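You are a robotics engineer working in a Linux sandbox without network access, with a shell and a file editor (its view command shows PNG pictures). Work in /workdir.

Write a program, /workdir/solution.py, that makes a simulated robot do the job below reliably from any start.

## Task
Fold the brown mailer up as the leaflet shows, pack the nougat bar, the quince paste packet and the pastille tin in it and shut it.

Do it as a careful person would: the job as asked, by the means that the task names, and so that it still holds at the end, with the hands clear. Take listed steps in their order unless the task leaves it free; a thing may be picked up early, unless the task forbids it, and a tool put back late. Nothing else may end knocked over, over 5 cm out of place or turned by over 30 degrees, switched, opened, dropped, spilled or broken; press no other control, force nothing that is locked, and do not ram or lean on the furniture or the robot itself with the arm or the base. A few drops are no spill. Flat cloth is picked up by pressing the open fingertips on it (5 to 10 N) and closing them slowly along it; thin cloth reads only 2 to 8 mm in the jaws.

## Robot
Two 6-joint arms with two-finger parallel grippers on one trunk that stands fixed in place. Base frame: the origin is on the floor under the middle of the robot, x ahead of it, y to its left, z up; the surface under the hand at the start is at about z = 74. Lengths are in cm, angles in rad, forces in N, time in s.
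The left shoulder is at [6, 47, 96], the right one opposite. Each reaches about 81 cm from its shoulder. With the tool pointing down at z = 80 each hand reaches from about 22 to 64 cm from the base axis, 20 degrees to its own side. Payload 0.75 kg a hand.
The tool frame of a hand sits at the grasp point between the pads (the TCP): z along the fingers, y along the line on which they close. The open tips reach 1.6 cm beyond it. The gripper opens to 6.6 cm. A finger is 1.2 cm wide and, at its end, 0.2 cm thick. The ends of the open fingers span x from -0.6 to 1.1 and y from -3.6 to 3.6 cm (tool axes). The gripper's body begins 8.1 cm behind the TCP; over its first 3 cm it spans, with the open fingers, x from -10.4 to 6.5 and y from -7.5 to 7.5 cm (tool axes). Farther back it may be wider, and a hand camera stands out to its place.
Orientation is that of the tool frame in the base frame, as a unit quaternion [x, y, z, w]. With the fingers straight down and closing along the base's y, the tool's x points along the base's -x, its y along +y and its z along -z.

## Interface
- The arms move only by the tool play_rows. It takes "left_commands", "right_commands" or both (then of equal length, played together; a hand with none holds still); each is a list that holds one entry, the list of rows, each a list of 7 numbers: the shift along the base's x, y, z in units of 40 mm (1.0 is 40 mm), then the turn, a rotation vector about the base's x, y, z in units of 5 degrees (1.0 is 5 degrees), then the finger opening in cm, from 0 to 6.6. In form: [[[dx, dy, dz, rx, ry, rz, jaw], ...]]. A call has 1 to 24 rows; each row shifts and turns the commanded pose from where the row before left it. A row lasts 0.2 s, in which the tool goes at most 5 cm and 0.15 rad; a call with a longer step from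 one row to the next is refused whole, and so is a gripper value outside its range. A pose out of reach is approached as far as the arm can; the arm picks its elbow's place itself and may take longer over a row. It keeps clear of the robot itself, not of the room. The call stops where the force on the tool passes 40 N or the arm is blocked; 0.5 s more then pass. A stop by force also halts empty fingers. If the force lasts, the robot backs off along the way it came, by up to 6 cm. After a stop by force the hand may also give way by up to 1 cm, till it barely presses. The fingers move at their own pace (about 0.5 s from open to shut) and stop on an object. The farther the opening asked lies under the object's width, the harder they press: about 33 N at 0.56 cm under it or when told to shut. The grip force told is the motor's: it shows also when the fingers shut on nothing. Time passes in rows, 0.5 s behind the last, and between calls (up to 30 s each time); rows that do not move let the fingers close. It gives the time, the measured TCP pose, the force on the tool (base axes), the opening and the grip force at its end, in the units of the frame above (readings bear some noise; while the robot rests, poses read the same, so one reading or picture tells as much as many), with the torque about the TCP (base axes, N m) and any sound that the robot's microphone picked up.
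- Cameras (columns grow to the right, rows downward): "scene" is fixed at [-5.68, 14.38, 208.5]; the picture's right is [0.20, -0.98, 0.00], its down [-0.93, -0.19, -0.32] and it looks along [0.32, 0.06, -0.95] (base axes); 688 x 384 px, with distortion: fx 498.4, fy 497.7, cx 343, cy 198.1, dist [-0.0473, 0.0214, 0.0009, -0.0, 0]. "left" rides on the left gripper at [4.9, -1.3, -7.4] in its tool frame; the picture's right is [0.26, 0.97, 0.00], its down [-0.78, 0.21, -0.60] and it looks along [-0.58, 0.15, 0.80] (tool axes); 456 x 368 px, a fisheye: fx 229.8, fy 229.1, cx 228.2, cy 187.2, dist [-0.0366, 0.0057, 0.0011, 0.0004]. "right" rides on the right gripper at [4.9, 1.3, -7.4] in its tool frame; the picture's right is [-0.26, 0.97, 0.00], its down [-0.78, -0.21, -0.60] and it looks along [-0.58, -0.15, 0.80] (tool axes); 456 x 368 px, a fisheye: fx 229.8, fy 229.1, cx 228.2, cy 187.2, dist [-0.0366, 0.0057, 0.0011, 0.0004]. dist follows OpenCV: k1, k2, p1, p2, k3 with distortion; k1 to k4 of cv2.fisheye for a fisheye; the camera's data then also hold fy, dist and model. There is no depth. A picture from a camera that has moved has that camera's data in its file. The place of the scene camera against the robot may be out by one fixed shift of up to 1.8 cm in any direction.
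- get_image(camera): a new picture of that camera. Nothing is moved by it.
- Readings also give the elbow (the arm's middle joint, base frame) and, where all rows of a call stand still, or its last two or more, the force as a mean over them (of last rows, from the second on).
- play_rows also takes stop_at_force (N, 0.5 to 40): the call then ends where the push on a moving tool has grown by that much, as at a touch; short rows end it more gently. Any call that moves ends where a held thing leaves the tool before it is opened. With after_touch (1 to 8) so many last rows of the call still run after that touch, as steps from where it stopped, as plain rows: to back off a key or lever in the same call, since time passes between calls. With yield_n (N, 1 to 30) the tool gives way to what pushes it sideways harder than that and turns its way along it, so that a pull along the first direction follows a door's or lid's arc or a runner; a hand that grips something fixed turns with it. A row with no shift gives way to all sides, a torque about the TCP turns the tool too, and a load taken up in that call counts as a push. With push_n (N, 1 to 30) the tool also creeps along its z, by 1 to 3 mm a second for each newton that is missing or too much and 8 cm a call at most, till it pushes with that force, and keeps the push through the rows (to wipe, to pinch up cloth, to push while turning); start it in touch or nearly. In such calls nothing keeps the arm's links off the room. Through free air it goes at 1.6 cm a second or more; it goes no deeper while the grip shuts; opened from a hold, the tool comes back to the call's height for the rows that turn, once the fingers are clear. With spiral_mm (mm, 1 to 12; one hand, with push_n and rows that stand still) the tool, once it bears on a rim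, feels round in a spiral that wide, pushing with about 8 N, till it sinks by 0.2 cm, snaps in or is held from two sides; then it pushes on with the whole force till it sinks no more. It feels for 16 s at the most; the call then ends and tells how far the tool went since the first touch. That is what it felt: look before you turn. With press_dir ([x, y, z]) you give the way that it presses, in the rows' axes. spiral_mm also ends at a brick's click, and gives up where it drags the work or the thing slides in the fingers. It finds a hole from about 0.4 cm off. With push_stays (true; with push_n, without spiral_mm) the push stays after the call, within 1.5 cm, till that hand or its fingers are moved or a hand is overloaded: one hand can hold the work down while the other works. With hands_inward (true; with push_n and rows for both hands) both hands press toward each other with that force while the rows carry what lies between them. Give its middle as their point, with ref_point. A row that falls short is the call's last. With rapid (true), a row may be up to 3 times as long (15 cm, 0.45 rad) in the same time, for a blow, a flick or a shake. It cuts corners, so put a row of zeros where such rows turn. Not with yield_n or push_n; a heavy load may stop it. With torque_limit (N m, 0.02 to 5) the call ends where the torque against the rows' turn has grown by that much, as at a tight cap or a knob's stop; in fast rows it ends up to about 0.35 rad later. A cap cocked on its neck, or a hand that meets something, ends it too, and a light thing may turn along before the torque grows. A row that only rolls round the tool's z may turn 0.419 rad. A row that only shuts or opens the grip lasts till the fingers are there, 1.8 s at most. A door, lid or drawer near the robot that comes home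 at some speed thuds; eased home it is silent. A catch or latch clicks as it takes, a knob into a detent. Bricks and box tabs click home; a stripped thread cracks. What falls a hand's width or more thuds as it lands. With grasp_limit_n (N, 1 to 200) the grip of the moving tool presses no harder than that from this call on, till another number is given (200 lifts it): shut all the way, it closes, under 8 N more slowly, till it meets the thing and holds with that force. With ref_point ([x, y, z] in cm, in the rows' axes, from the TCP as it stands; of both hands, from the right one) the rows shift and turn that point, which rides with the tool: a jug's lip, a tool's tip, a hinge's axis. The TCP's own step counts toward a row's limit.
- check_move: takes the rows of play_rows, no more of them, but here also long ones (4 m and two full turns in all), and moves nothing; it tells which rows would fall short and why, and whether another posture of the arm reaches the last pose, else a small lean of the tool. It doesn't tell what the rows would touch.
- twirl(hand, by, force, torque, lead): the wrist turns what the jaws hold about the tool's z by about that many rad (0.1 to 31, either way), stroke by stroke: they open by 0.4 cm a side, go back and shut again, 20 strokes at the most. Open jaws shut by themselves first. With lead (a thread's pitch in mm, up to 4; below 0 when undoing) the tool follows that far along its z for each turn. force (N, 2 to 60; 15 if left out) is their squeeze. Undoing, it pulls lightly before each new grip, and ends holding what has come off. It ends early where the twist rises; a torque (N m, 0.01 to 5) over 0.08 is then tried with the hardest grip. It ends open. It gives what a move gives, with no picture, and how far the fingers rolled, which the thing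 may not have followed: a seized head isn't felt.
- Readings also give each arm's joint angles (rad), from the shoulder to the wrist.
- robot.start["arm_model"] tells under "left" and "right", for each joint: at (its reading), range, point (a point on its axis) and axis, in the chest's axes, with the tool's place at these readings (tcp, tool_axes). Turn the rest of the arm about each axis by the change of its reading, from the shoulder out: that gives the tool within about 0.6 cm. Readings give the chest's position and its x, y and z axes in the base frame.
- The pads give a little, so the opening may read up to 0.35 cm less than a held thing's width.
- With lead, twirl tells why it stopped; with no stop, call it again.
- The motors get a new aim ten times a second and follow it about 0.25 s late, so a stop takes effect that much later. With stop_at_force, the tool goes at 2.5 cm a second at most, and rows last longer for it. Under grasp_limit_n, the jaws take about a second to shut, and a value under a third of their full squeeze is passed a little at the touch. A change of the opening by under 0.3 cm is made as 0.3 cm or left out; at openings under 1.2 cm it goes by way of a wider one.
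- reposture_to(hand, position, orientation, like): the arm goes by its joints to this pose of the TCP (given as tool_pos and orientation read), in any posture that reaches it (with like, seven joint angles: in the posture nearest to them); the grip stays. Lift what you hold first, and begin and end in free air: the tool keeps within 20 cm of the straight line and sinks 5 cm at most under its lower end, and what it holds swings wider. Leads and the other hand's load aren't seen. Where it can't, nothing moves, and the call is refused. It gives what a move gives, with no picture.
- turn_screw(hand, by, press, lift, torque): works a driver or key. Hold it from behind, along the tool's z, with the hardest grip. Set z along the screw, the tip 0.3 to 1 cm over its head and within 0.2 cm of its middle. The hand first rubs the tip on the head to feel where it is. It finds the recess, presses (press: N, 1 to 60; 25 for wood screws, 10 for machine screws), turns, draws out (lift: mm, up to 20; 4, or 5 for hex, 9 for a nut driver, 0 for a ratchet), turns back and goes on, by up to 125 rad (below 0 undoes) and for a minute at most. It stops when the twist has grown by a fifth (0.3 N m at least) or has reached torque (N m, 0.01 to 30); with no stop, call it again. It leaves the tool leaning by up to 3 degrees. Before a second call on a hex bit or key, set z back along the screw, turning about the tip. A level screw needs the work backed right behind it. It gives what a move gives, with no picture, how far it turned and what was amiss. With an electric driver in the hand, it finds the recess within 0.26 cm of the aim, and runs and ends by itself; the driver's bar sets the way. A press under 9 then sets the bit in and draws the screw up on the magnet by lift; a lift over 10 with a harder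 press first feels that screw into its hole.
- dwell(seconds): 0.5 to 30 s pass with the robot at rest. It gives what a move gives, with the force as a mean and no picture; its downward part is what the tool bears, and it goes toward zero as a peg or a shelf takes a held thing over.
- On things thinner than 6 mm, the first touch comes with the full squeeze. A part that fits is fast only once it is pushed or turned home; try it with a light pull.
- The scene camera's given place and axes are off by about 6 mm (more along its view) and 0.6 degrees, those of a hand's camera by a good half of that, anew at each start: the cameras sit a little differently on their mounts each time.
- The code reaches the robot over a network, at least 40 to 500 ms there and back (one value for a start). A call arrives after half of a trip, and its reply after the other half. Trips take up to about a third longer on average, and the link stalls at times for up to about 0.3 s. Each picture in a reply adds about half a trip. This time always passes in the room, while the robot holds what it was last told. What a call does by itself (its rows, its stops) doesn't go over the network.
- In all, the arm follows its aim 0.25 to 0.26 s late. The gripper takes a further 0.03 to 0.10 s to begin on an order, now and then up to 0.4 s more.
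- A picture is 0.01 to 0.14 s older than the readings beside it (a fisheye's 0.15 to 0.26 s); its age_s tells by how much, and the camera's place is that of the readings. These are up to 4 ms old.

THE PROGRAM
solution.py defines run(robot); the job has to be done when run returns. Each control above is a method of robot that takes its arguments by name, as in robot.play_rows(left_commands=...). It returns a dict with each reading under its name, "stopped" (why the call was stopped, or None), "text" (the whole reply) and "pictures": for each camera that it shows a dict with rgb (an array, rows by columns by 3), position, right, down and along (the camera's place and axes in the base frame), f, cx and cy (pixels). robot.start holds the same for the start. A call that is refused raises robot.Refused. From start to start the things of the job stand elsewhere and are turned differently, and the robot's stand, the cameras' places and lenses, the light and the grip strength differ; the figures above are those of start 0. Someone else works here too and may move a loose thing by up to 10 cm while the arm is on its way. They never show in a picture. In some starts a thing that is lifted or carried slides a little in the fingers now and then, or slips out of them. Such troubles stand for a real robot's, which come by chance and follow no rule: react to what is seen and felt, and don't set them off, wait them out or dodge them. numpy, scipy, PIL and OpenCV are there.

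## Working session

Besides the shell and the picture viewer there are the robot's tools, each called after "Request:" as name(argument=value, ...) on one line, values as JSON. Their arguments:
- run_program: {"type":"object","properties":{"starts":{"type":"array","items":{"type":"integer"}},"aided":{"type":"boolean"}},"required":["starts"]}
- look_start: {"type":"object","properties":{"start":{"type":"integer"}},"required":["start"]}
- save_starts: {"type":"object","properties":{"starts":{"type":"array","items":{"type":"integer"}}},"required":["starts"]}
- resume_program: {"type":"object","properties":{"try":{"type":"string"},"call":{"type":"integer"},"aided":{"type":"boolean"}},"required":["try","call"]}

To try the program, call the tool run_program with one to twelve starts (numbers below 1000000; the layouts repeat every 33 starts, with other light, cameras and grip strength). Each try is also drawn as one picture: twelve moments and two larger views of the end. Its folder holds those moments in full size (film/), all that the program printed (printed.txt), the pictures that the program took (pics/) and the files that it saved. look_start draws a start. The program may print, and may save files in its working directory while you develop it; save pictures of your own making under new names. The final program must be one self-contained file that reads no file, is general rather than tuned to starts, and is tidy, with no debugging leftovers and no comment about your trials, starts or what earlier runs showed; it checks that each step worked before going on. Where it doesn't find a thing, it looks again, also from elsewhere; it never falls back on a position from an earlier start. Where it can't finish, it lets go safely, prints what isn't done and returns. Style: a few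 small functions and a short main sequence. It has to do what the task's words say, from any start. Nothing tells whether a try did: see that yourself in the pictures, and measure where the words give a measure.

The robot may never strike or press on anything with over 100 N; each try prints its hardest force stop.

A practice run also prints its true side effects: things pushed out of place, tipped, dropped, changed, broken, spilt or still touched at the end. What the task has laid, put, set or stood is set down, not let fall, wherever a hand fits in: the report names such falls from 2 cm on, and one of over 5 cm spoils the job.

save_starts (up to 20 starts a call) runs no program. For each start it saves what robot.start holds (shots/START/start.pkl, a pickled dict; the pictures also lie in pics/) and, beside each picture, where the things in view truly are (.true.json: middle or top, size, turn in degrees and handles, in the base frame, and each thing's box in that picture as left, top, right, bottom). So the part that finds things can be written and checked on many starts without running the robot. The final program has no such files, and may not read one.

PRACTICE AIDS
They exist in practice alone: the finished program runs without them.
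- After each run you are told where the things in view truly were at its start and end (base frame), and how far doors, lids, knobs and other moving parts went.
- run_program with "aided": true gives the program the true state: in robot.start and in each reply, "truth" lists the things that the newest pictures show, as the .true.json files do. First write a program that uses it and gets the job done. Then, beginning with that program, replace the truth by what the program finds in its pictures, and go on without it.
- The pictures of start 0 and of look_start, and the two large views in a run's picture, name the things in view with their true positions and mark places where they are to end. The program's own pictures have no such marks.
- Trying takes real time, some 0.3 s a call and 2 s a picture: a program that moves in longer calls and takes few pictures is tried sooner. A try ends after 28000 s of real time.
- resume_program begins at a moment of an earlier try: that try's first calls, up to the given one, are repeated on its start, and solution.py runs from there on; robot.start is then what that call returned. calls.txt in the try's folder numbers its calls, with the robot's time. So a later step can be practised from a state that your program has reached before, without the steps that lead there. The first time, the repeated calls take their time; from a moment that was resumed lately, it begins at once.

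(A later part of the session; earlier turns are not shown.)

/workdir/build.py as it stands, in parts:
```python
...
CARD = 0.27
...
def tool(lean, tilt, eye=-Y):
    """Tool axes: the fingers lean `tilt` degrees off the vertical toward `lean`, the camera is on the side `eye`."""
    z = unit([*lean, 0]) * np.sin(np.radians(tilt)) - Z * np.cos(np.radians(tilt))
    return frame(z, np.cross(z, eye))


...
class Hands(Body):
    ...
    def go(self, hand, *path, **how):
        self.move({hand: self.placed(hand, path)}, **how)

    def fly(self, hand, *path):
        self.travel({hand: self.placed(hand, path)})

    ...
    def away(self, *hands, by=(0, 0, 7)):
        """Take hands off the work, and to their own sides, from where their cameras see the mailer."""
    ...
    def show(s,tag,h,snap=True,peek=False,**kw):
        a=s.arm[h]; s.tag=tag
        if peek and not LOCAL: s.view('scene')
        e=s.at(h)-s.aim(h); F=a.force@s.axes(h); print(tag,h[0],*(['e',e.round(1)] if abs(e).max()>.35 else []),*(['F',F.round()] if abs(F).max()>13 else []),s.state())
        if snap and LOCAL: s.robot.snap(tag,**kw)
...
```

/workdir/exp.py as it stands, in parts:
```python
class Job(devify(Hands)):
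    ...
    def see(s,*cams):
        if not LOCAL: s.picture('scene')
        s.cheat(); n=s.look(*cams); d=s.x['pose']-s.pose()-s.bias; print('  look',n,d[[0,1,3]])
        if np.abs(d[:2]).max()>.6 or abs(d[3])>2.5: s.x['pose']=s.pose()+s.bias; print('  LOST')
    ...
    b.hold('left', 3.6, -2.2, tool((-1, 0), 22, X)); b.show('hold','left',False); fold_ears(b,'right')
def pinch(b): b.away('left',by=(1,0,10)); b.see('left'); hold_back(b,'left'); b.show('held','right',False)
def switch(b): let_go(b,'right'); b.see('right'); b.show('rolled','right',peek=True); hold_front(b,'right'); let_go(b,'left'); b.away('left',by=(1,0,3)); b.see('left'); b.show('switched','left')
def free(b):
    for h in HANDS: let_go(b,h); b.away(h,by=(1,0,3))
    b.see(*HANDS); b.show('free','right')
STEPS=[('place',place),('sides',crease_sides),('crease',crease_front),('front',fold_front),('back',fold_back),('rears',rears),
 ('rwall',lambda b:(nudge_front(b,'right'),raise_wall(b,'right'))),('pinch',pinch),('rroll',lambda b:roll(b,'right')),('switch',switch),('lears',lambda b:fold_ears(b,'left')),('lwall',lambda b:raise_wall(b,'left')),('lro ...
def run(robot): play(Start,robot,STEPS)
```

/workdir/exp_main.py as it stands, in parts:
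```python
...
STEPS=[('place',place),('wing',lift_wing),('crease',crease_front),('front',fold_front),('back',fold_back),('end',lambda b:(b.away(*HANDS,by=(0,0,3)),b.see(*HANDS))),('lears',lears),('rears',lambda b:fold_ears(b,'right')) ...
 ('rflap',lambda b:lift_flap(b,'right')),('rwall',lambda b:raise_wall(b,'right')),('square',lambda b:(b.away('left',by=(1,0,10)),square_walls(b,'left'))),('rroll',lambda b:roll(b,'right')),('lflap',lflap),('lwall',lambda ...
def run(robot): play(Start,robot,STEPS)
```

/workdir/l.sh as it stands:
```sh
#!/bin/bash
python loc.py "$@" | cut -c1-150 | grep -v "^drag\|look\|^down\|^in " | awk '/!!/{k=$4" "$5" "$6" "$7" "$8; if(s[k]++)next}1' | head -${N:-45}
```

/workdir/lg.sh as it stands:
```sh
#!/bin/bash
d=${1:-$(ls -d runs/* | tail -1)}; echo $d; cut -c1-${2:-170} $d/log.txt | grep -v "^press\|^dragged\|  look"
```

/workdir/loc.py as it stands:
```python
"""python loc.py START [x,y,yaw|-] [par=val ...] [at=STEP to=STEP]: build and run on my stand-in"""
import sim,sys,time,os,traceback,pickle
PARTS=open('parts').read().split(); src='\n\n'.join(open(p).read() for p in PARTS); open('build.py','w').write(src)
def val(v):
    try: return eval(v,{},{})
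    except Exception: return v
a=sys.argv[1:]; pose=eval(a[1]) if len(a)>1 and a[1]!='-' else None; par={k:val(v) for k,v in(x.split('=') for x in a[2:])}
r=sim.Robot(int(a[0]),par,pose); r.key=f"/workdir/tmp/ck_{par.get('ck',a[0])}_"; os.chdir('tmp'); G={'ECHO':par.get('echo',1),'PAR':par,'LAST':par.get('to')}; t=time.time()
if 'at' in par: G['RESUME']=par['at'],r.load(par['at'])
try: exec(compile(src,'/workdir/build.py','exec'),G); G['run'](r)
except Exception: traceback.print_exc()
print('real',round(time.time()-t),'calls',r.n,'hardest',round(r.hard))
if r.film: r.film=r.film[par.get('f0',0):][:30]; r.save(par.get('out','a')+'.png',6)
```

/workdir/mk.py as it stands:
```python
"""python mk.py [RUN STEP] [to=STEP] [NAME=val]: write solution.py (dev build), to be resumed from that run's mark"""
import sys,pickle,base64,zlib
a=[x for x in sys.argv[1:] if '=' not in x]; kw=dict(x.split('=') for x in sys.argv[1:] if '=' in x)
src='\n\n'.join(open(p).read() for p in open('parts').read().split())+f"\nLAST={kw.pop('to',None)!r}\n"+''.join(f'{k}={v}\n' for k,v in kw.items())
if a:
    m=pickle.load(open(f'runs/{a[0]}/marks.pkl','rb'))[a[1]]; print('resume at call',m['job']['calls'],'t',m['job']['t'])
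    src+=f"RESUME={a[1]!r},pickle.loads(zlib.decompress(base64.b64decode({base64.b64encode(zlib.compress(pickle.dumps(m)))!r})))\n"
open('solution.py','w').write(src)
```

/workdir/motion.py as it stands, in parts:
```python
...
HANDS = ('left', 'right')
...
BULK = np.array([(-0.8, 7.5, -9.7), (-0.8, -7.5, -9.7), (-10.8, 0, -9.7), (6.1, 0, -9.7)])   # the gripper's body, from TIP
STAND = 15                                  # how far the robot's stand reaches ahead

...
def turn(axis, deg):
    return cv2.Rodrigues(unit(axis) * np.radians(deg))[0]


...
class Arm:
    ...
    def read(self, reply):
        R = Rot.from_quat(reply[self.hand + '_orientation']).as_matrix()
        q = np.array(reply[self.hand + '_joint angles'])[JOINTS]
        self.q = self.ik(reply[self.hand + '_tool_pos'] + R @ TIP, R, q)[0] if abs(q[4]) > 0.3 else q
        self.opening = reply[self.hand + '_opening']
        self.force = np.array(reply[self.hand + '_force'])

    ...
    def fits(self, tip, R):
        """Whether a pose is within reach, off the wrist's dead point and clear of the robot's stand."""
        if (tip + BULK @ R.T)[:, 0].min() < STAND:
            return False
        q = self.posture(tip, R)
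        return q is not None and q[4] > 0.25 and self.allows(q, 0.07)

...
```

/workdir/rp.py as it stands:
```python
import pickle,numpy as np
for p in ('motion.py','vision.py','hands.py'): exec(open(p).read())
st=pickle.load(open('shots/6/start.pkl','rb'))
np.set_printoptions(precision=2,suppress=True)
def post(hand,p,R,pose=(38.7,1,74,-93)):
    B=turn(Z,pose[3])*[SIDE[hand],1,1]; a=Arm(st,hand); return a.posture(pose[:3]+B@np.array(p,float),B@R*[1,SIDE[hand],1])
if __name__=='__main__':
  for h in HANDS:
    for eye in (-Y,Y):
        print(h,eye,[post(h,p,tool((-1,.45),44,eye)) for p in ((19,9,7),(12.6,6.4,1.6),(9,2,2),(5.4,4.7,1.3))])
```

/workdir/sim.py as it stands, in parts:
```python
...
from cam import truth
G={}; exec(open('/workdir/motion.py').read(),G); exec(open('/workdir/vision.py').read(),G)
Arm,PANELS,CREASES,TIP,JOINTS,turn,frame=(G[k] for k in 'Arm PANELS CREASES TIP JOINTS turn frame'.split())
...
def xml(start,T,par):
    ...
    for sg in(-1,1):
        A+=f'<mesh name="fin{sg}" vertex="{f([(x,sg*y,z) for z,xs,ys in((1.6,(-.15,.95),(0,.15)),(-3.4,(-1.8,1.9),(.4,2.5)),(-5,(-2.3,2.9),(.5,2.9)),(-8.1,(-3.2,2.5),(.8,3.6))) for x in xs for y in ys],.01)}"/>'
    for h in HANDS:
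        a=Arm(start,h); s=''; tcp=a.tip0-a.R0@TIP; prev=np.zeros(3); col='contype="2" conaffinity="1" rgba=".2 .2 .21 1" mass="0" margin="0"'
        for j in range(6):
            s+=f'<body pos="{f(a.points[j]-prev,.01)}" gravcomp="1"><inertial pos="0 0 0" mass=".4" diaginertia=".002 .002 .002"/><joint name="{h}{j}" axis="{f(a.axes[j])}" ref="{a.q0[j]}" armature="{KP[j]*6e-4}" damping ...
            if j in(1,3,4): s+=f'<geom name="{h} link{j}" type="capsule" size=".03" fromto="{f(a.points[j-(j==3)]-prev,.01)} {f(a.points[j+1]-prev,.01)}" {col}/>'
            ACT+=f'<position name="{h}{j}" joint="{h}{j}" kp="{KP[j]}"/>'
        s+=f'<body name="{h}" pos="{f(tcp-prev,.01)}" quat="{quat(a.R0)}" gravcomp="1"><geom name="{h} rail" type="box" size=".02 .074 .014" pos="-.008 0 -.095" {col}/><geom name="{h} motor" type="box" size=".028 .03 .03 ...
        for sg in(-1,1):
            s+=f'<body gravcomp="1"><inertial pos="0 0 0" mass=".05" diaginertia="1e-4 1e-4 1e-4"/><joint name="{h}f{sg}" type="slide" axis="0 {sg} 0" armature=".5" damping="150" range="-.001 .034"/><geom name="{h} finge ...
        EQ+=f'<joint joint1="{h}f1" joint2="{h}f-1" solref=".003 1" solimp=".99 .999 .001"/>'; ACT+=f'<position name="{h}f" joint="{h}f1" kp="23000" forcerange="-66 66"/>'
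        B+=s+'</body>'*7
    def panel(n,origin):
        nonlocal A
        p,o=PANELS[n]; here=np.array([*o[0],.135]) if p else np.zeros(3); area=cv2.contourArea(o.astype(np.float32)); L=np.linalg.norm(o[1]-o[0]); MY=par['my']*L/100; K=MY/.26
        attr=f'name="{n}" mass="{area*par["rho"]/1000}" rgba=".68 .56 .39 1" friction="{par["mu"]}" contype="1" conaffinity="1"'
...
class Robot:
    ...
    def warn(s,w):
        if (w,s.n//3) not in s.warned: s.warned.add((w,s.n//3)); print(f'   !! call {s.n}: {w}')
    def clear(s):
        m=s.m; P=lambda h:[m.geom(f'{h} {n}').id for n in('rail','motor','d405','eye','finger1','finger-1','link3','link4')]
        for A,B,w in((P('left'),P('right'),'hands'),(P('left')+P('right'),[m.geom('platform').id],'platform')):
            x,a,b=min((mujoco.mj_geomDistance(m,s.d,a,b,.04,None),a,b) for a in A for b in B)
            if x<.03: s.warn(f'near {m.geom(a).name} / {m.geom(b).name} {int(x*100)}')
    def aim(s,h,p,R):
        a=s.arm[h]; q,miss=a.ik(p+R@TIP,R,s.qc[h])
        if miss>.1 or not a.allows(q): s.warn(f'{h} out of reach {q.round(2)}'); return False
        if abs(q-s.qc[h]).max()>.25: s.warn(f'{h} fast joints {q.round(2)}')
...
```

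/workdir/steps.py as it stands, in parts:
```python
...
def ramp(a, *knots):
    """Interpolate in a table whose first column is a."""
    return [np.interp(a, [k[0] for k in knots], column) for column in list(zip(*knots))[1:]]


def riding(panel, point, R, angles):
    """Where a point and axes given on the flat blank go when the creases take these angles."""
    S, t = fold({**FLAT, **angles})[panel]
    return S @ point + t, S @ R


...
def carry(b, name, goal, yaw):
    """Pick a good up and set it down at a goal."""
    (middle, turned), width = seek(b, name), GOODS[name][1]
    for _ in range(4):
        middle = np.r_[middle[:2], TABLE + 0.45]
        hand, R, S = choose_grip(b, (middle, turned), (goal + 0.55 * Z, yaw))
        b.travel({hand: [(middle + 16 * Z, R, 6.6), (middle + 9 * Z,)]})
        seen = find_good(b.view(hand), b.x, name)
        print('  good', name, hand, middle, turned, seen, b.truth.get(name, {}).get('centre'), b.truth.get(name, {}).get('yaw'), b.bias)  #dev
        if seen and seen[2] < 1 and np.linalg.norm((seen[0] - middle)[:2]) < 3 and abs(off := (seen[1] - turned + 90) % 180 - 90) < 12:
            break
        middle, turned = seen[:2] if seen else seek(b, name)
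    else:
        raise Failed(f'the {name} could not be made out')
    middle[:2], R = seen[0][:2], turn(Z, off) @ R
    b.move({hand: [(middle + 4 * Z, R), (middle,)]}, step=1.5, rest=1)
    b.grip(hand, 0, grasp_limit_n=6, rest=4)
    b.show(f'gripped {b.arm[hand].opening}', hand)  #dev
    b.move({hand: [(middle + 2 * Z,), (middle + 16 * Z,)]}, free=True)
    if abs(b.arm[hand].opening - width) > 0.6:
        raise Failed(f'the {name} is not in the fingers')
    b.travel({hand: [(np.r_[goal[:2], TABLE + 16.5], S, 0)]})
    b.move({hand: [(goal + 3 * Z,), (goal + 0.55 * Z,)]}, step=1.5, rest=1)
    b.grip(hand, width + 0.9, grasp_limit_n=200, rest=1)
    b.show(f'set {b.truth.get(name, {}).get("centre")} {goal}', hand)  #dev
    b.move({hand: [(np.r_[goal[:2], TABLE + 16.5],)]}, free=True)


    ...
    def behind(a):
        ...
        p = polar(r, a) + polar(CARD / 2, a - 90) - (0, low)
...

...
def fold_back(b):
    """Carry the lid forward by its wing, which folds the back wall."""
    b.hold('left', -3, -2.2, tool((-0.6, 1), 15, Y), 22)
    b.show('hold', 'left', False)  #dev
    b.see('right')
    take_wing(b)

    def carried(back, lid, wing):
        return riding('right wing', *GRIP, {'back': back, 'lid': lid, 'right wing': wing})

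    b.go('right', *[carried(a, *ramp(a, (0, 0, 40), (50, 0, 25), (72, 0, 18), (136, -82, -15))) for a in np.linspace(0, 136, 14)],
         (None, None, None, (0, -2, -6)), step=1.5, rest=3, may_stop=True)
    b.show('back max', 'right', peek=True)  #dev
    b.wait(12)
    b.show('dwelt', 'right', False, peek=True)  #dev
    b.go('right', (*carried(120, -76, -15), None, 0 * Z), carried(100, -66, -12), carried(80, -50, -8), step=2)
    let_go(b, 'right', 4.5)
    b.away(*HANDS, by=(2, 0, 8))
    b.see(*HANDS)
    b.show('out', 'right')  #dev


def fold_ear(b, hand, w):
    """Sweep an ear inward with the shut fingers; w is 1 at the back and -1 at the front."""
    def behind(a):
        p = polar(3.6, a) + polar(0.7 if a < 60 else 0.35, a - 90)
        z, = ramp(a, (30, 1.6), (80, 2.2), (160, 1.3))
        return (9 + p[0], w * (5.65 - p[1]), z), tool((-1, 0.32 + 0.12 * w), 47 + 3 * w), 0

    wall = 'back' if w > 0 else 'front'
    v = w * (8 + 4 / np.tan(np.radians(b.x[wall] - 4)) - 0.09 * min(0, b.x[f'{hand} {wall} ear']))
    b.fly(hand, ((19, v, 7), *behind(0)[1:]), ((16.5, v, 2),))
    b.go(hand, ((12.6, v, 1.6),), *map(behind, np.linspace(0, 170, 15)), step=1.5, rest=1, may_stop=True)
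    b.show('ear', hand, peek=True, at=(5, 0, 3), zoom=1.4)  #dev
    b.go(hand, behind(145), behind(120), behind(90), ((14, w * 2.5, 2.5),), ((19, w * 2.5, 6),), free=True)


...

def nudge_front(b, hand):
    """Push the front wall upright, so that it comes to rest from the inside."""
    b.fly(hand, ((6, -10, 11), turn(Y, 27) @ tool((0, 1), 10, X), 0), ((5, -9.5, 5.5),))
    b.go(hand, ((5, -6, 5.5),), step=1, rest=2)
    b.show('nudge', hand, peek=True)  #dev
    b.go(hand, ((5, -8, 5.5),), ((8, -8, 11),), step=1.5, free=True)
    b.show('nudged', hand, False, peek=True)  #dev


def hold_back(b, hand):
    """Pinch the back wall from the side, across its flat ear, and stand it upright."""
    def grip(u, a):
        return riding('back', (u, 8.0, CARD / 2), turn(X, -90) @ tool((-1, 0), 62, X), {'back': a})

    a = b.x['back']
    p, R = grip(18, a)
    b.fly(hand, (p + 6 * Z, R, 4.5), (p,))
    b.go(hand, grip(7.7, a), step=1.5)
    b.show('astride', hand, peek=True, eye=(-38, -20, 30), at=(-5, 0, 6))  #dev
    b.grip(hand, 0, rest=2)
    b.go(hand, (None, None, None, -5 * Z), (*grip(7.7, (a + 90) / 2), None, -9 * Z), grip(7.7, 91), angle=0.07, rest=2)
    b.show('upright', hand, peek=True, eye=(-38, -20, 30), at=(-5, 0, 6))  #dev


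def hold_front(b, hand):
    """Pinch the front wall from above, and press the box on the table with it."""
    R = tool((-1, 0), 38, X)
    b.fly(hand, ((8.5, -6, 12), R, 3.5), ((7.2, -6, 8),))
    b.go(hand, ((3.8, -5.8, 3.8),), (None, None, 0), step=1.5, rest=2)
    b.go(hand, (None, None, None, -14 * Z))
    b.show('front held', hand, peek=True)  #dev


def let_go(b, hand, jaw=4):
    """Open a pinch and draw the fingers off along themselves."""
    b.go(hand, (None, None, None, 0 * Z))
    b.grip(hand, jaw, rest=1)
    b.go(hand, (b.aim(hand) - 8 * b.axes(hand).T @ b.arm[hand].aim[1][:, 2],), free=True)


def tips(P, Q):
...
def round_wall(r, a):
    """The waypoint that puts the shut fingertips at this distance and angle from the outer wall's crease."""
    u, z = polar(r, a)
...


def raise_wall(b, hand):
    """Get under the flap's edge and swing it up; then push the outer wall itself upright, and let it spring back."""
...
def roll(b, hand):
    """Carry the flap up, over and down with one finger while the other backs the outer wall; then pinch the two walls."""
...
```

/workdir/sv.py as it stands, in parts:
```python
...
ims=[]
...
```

View /workdir/tmp/a.png

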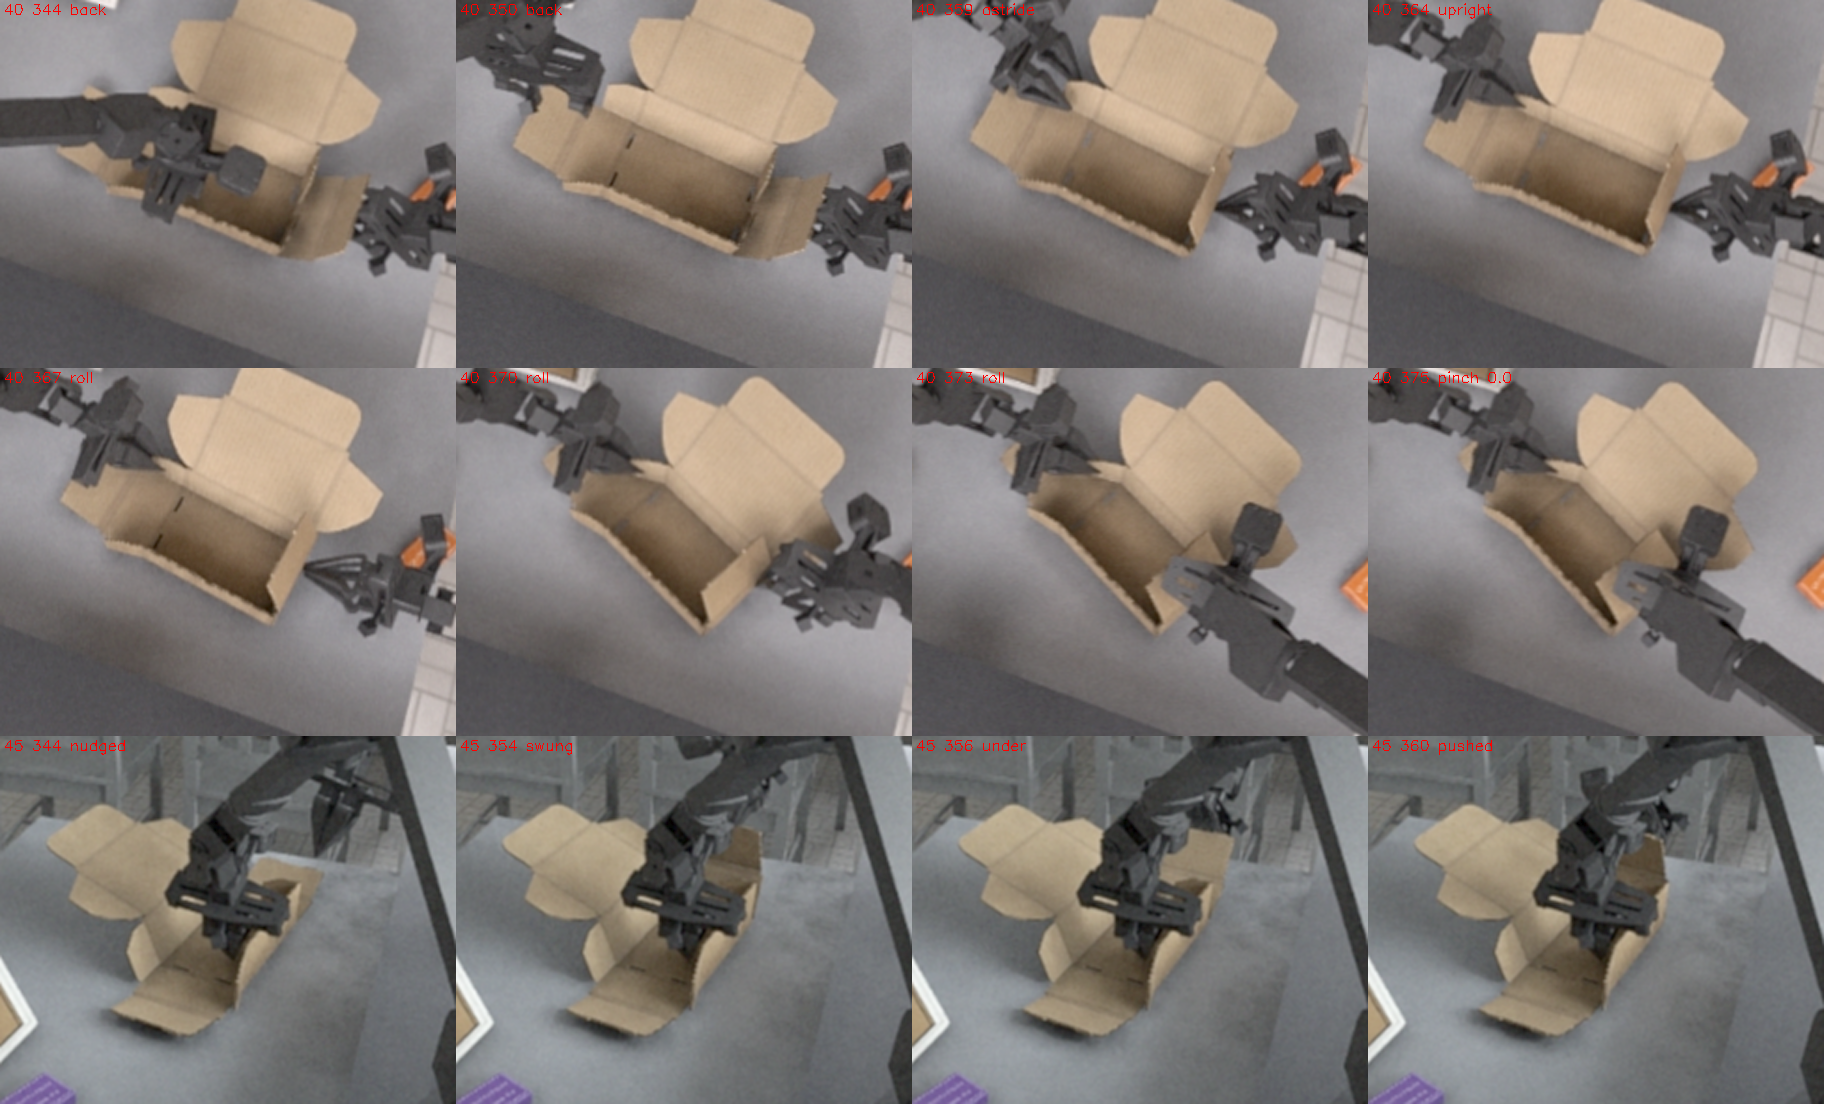

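```bash
cd /workdir && python - <<'E'
s=open('sim.py').read()
s=s.replace('size=".02 .074 .014" pos="-.008 0 -.095"','size=".024 .076 .016" pos="-.008 0 -.096"')
s=s.replace('size=".017 .02 .014" pos=".048 {.013*(1 if h=="right" else -1)} -.095"','size=".017 .018 .019" pos=".05 {.013*(1 if h=="right" else -1)} -.089"')
s=s.replace("""            if x<.03: s.warn(f'near {m.geom(a).name} / {m.geom(b).name} {int(x*100)}')
""","""            if x<.03: s.warn(f'near {m.geom(a).name} / {m.geom(b).name} {int(x*100)}')
        x,a,b=min((mujoco.mj_geomDistance(m,s.d,a,b,.02,None),a,b) for h in HANDS for a in P(h)[:4] for b in (m.geom('table').id,m.geom('quince paste packet').id))
        if x<.012: s.warn(f'low {m.geom(a).name} / {m.geom(b).name} {x*100:.1f}')
""")
open('sim.py','w').write(s)

s=open('motion.py').read()
s=s.replace("STAND = 15                                  # how far the robot's stand reaches ahead","STAND = (17.5, 83.8)                        # how far ahead and how high the robot's stand reaches")
s=s.replace("""        if (tip + BULK @ R.T)[:, 0].min() < STAND:
""","""        if any(x < STAND[0] - 3 * (z > STAND[1]) for x, _, z in tip + BULK @ R.T):
""")
open('motion.py','w').write(s)

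s=open('steps.py').read()
a=s.index("def nudge_front("); b=s.index("def let_go(")
s=s[:a]+'''def hold_back(b, hand):
    """Pinch the back wall from the side, across its flat ear, and stand it upright."""
    def grip(off, a):
        R = turn(X, -90) @ tool((-1, 0), 54, X)
        return riding('back', (7.6, 8.5, CARD / 2) - off * R[:, 2] * (1.2, 0.7, 0), R, {'back': a})

    a = b.x['back']
    p, R = grip(8, a)
    b.fly(hand, (p + (2, 0, 4), R, 5), (p,))
    b.go(hand, grip(0, a), step=1.5)
    b.show('astride', hand, peek=True, eye=(-18, -40, 30), at=(-9, 0, 6))  #dev
    b.grip(hand, 0, rest=2)
    b.go(hand, (None, None, None, -5 * Z), (*grip(0, (a + 90) / 2), None, -9 * Z), grip(0, 91), angle=0.07, rest=2)
    b.show('upright', hand, peek=True, eye=(-18, -40, 30), at=(-9, 0, 6))  #dev


def hold_front(b, hand, u, tilt):
    """Pinch the front wall from above, stand it upright and press the box on the table with it."""
    def grip(off, a):
        R = turn(X, 90) @ tool((-1, 0), tilt, X)
        return riding('front', (u, -9.4, CARD / 2) - off * R[:, 2], R, {'front': a})

    a = (b.x['front'] + 90) / 2
    b.fly(hand, (*grip(10, a), 4.5), grip(5, a))
    b.go(hand, grip(0, a), step=1.5)
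    b.grip(hand, 0, rest=2)
    b.go(hand, (*grip(0, 93), None, -14 * Z), rest=1)
    b.show('front held', hand, peek=True)  #dev


'''+s[b:]
s=s.replace("tool((-1, 0.32 + 0.12 * w), 47 + 3 * w), 0","tool((-1, 0.2 + 0.2 * w), 46 + 2 * w), 0")
s=s.replace("b.fly(hand, ((19, v, 7), *behind(0)[1:]), ((16.5, v, 2),))","b.fly(hand, ((18, v, 8), *behind(0)[1:]), ((16.5, v, 2),))")
s=s.replace("carried(100, -66, -12), carried(80, -50, -8), step=2)","carried(104, -62, -10), carried(88, -44, 0), step=2)")
s=s.replace("grasp_limit_n=6","grasp_limit_n=8")
open('steps.py','w').write(s)
s=open('exp.py').read()
s=s.replace("""def pinch(b): b.away('left',by=(1,0,10)); b.see('left'); hold_back(b,'left'); b.show('held','right',False)""","""def pinch(b):
    b.go('right',((17,0,7),)); b.away(*HANDS,by=(1,0,10)); b.see(*HANDS); hold_front(b,'right',2,12); b.see('left'); hold_back(b,'left'); let_go(b,'right')
    b.away('right',by=(1,0,3)); b.see('right'); b.show('held','right',False)
def rroll(b): b.fly('right',round_wall(13,45),round_wall(10,25)); b.go('right',round_wall(7,30),round_wall(5.6,45)); roll(b,'right')""")
s=s.replace("hold_front(b,'right'); let_go","hold_front(b,'right',3.8,38); let_go").replace("lambda b:(nudge_front(b,'right'),raise_wall(b,'right'))","lambda b:raise_wall(b,'right')").replace("lambda b:roll(b,'right')","rroll")
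open('exp.py','w').write(s)
E
N=150 ./l.sh 26 - at=back ck=t f0=8
```

```text
== back 121 226
hold l F [ 4. -1. 28.]  F=79
under r F [ 11. -19.   5.]  Rw=30
pinch r  Rw=36
   !! call 9: low right rail / quince paste packet 1.0
back max r F [  4. -10.  16.]  B=140 lid=-87 Rw=-15
   !! call 10: right eye touches right inner
dwelt r e [ 0.2 -0.4 -0.5] F [ 3. -9. 14.]  
   !! call 11: low right eye / quince paste packet 0.0
out r  B=77 lid=-47 Rw=-1
== rears 142 277
hold l F [ 4. -1. 26.]  
ear r  B=72 Rbe=170
ear r  Rfe=166 Rbe=94
out r  Rfe=92
== rwall 152 304
swung r  Ro=53 Rt=17 Ri=41
under r  Ro=25 Rt=7 Ri=24
pushed r  Ro=94 Rfe=110 Rbe=101
back r  Ro=57 Rfe=92 Rbe=94
== pinch 157 318
front held r F [ 19. -14.  16.]  F=90 Ro=46
   !! call 49: left rail touches left wing
astride l F [  9. -13.   8.] box[-0.2  0.4  1.1] B=81 lid=-50
   !! call 50: left d405 touches left wing
upright l F [-6. 17. -4.] box[-0.1  0.4  0.9] B=90 lid=-45 Lbe=-3 Lw=20
held r  F=88
== rroll 180 359
roll r box[ 0.4 -0.3  1.9]t3 Ro=83 Ri=21 Lw=17
roll r box[ 0.4 -0.4  2. ] Ro=91 Rt=45 Ri=43 Lbe=0
roll r e [-0.4  0.3  0.6] F [16. -6.  9.] box[ 0.5 -0.4  2. ] Rt=97 Ri=65 Rbe=92
TEXT [' a click']
pinch 0.92 r e [-0.3  0.3  1.1] F [20. -9. 14.] box[ 0.4 -0.4  1.9] Rt=86 Ri=95
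== switch 186 374
rolled r  Ri=92
front held r F [ 10. -13.  24.]  F=91
switched l F [-4. 14. -3.]  B=83 lid=-48 Lw=10
== lears 204 403
ear l box[-0.1  0.4  0.6] lid=-52 Rt=88 Ri=89 Lbe=169 Lw=7
ear l e [0.3 0.8 0.2] F [ 0. 16. -6.] box[ 0.3  0.3 -1.7] lid=-49 Lfe=166 Lbe=93
out l  Lfe=92
== lwall 212 423
swung l  Lo=53 Lt=17 Li=40
under l  Lo=24 Lt=6 Li=23
pushed l box[-0.2  0.4  1.5] Lo=91
back l box[-0.1  0.4  1.2] Lo=53
== lroll 217 437
roll l box[-0.1  0.4  1.2] Lo=79 Li=20
roll l box[-0.1  0.5  1.4] Lo=91 Lt=41 Li=44
   !! call 98: near left rail / right d405 2
roll l e [-0.2  0.4  0.5] box[-0.1  0.5  1.1] Lt=91 Li=75 Lbe=90
TEXT [' a click']
pinch 0.87 l e [-0.5  0.5  0.9] box[-0.1  0.6  1.4] Lt=86 Li=95
== free 221 446
free r  F=88 lid=-52 Li=92 Lfe=89
== last 234 465
time 465.1
real 67 calls 112 hardest 30
```

View /workdir/tmp/a.png

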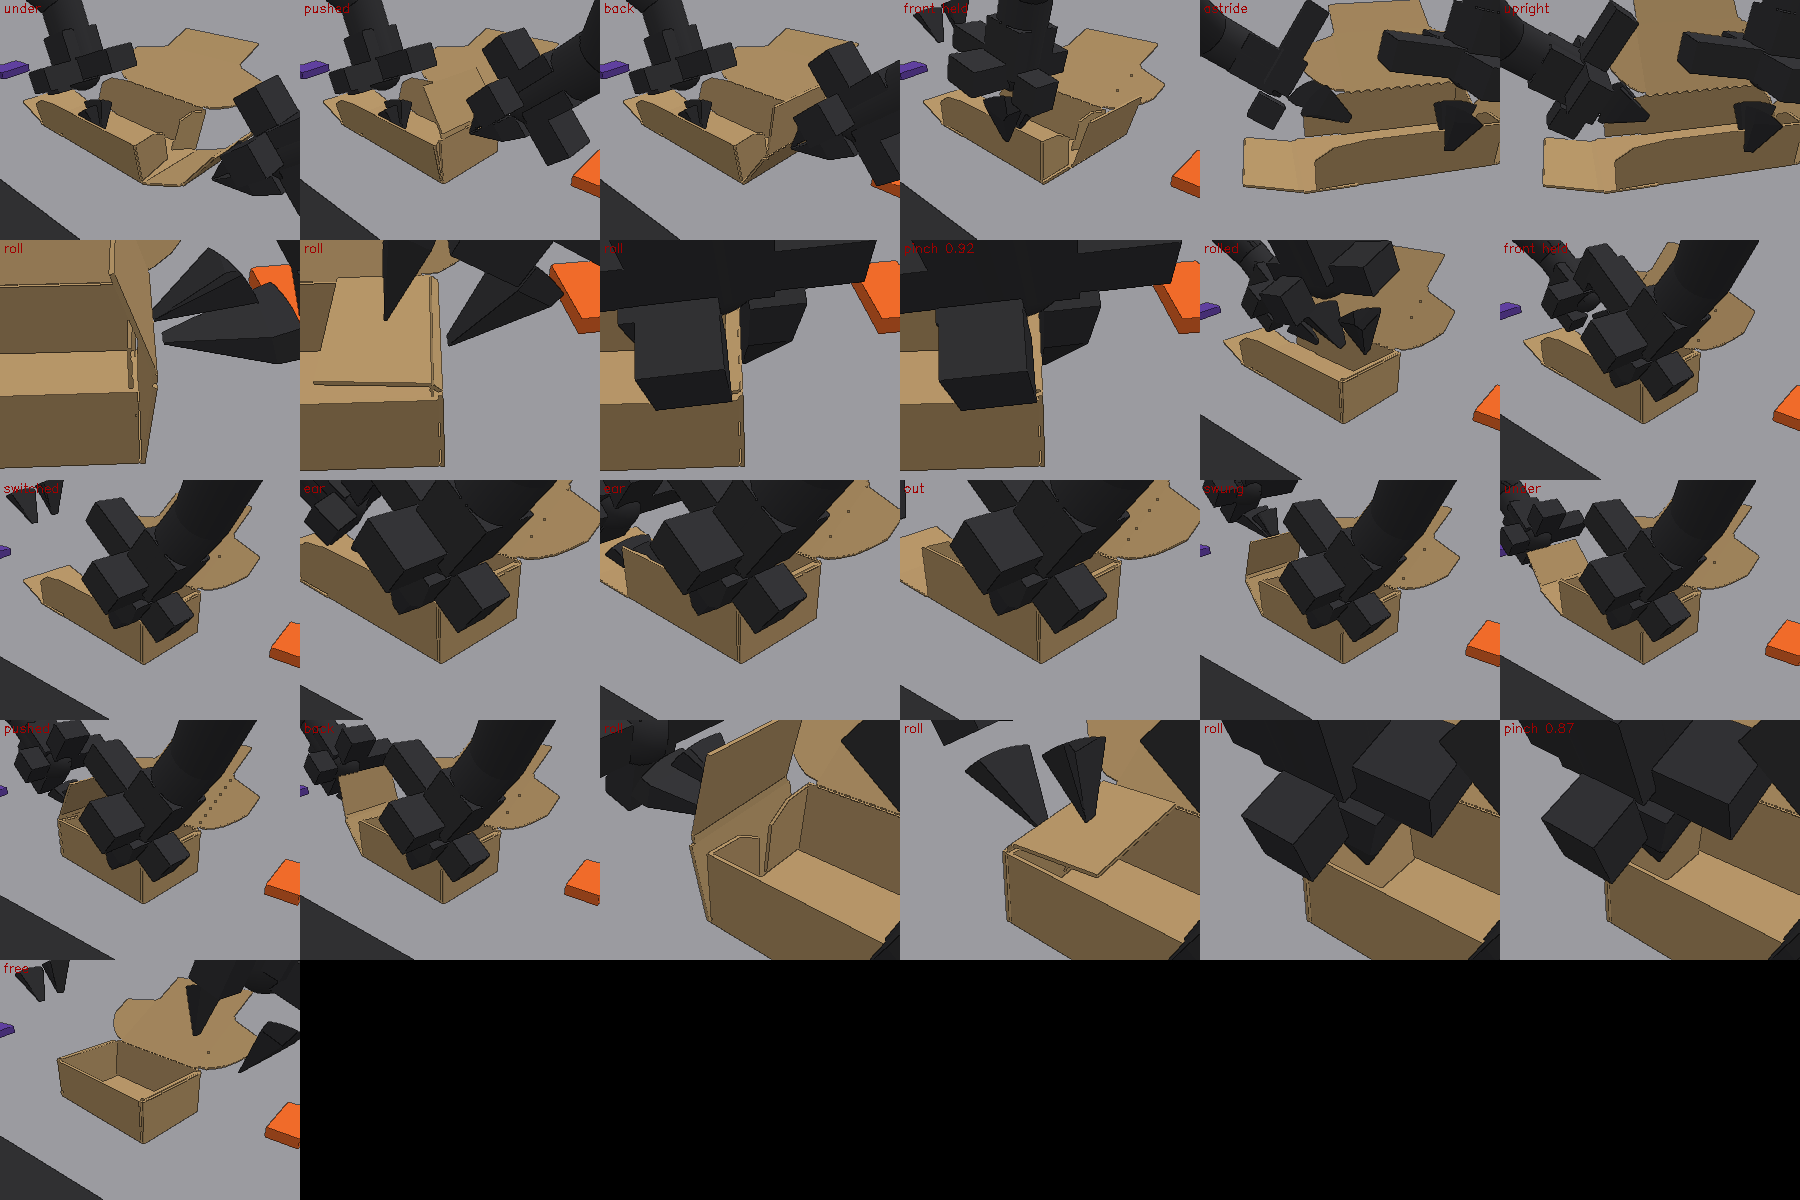

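```bash
cd /workdir && python - <<'E'
s=open('steps.py').read()
s=s.replace("""    b.go('right', *[carried(a, *ramp(a, (0, 0, 40), (50, 0, 25), (72, 0, 18), (136, -82, -15))) for a in np.linspace(0, 136, 14)],
""","""    knots = (0, 0, 40), (50, 0, 28), (68, 0, 20), (88, -8, -15), (107, -36, 3), (136, -82, 10)
    b.go('right', *[carried(a, *ramp(a, *knots)) for a in np.linspace(0, 136, 15)],
""")
s=s.replace("(*carried(120, -76, -15), None, 0 * Z), carried(104, -62, -10), carried(88, -44, 0), step=2)","(*carried(120, -72, 10), None, 0 * Z), carried(104, -58, 10), carried(88, -42, 10), step=2)")
open('steps.py','w').write(s)
E
N=150 ./l.sh 26 - at=back to=rwall ck=t; python mk.py 030_start40 pinch
```

```text
== back 121 226
hold l F [ 4. -1. 28.]  F=79
under r F [ 11. -19.   5.]  Rw=30
pinch r  Rw=36
back max r  B=140 lid=-86 Rw=7
dwelt r e [ 0.  -0.4 -0.5]  
out r  B=77 lid=-46
== rears 142 278
hold l F [ 4. -1. 26.]  
   !! call 24: low right rail / quince paste packet 1.0
   !! call 24: right d405 touches right wing
ear r  B=72 lid=-55 Rbe=170 Rw=10
ear r  Rfe=166 Rbe=94
out r  Rfe=92
== rwall 152 306
swung r  Ro=54 Rt=17 Ri=41
under r  Ro=25 Rt=7 Ri=24
pushed r  Ro=94 Rfe=110 Rbe=101
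back r  Ro=57 Rfe=92 Rbe=94
== pinch 157 320
time 319.7
real 27 calls 35 hardest 26
resume at call 184 t 343.5
```

Request:
resume_program(try="030_start40", call=184, aided=true)

```text
start 40: the program ran to its end; ended at 500 s after 103 calls; force stops 1, the hardest at 40 N; side effects: none; picture: runs/031_start40/film.png
truly, at the start (base frame, cm): brown mailer middle [29.0, 13.3, 74.1], turned -61.0 degrees; nougat bar middle [36.5, 42.9, 74.8], turned -31.0 degrees; brown mailer inside top [29.4, 13.5, 74.3], turned -61.0 degrees; quince paste packet middle [35.9, -23.2, 74.8], turned 156.0 degrees; pastille tin middle [35.1, 57.7, 74.8], turned 106.0 degrees; brown mailer right front ear middle [26.9, -1.0, 74.1], turned to -0.0 degrees (shut 90.0, open 0.0); brown mailer right outer wall middle [35.1, 2.2, 74.1], turned to -0.0 degrees (shut 90.0, open 0.0); brown mailer front wall middle [21.2, 9.0, 74.1], turned to 0.0 degrees (shut 90.0, open 0.0); brown mailer right wall top middle [36.8, -0.9, 74.1], turned to 0.0 degrees (shut 90.0, open 0.0); brown mailer right inner wall middle [38.5, -4.0, 74.1], turned to 0.0 degrees (shut 90.0, open 0.0); brown mailer right back ear middle [42.2, 7.4, 74.1], turned to 0.0 degrees (shut 90.0, open 0.0); brown mailer back wall middle [36.8, 17.6, 74.1], turned to -0.0 degrees (shut 90.0, open 0.0); brown mailer left front ear middle [15.8, 19.2, 74.1], turned to -0.0 degrees (shut 90.0, open 0.0); brown mailer left outer wall middle [23.0, 24.3, 74.1], turned to -0.0 degrees (shut 90.0, open 0.0); brown mailer right lid wing middle [49.6, 12.5, 74.1], turned to 0.0 degrees (shut 90.0, open 0.0); brown mailer left back ear middle [31.2, 27.6, 74.1], turned to 0.0 degrees (shut 90.0, open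 0.0)
truly, at the end (base frame, cm): brown mailer middle [38.4, 1.5, 74.1], turned -94.0 degrees; nougat bar middle [36.5, 42.9, 74.8], turned -31.0 degrees; brown mailer inside top [38.8, 1.5, 74.3], turned -94.0 degrees; quince paste packet middle [46.9, -25.6, 74.8], turned -28.0 degrees; pastille tin middle [35.1, 57.7, 74.8], turned 106.0 degrees; brown mailer right inner wall middle [37.1, -17.3, 77.8], turned to 20.5 degrees (shut 90.0, open 0.0); brown mailer left front ear middle [35.3, 12.0, 77.5], turned to 62.1 degrees (shut 90.0, open 0.0); brown mailer right wall top middle [37.3, -14.4, 75.9], turned to 0.9 degrees (shut 90.0, open 0.0); brown mailer left inner wall middle [39.8, 20.9, 75.9], turned to 21.9 degrees (shut 90.0, open 0.0); brown mailer left back ear middle [44.5, 11.7, 77.8], turned to 50.4 degrees (shut 90.0, open 0.0); brown mailer left wall top middle [39.6, 17.7, 74.5], turned to -1.4 degrees (shut 90.0, open 0.0); brown mailer right front ear middle [34.2, -7.5, 77.5], turned to 83.4 degrees (shut 90.0, open 0.0); brown mailer right back ear middle [42.6, -7.9, 78.1], turned to 85.9 degrees (shut 90.0, open 0.0); brown mailer right outer wall middle [37.5, -10.9, 75.0], turned to 14.5 degrees (shut 90.0, open 0.0); brown mailer left outer wall middle [39.3, 14.1, 74.3], turned to 3.4 degrees (shut 90.0, open 0.0); brown mailer right lid wing middle [51.5, -10.0, 81.5], turned to -2.4 degrees (shut 90.0, open 0.0)
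truly, parts that move: brown mailer right front ear turns from 90 (shut) to 0 (open) degrees: -0 at the start, -29.7 to 159.9 on the way, 83.4 at the end; brown mailer right outer wall turns from 90 (shut) to 0 (open) degrees: -0 at the start, -0 to 91.4 on the way, 14.5 at the end; brown mailer front wall turns from 90 (shut) to 0 (open) degrees: 0 at the start, 0 to 147.5 on the way, 83 at the end; brown mailer right wall top turns from 90 (shut) to 0 (open) degrees: 0 at the start, -1.6 to 8.8 on the way, 0.9 at the end; brown mailer right inner wall turns from 90 (shut) to 0 (open) degrees: 0 at the start, 0 to 45.4 on the way, 20.5 at the end; brown mailer right back ear turns from 90 (shut) to 0 (open) degrees: 0 at the start, -3.2 to 164.7 on the way, 85.9 at the end; brown mailer back wall turns from 90 (shut) to 0 (open) degrees: -0 at the start, -0.1 to 136.2 on the way, 63.2 at the end; brown mailer left front ear turns from 90 (shut) to 0 (open) degrees: -0 at the start, -29.7 to 148.7 on the way, 62.1 at the end
```

```bash
cd /workdir && ./lg.sh runs/031_start40 150 && python sv.py 031_start40 343 420 s
```

```text
runs/031_start40
== pinch 184 344
front held r F [ 4. -3. 13.]  Rfe=88 Ro=42 F=92
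astride l box[-0.1  0.2  1.8] 
upright l F [-7. 14. -1.]  B=92 lid=-32 Lw=13
held r e [-0.3  0.2  1. ]  Rfe=84 F=88
== rroll 213 386
roll r  Ro=-0 Rt=8 Ri=43
roll r e [ 0.  -0.1 -0.4]  Ro=25 Rt=1 Ri=21
roll r e [ 0.2 -0.1 -0.4]  
pinch 0.28 r  Rfe=91
== switch 223 403
rolled r e [ 0.1  0.1 -0.8]  Rfe=83
front held r  Ro=15 F=91
switched l  Ro=10 B=73 lid=-35 Lw=1
== lears 245 433
  STOP stopped in row 19 (left hand): the force on the tool passed its limit at 40 N (the readings are from after the stop); the commanded pose is now
ear l box[-0.4  1.2  3.9] Lbe=53 Li=13
ear l e [ 0.9  1.1 -0.4] F [ 4. 14. -5.] box[-0.2  0.8 -1.1] B=63 Lfe=149 Lbe=51
out l  Lfe=79
== lwall 256 455
swung l  Ro=14 Lo=3 Li=29
under l  Li=24
pushed l  
back l e [ 0.2  0.  -0.6]  Lfe=65
== lroll 265 470
roll l  
roll l e [ 0.3  0.  -0.4]  
roll l e [ 0.4  0.4 -0.2]  Ro=10 Lfe=54
pinch 0.0 l  
== free 273 481
free r  Ro=14 F=83 Lfe=62
== last 287 499
time 499.0
```

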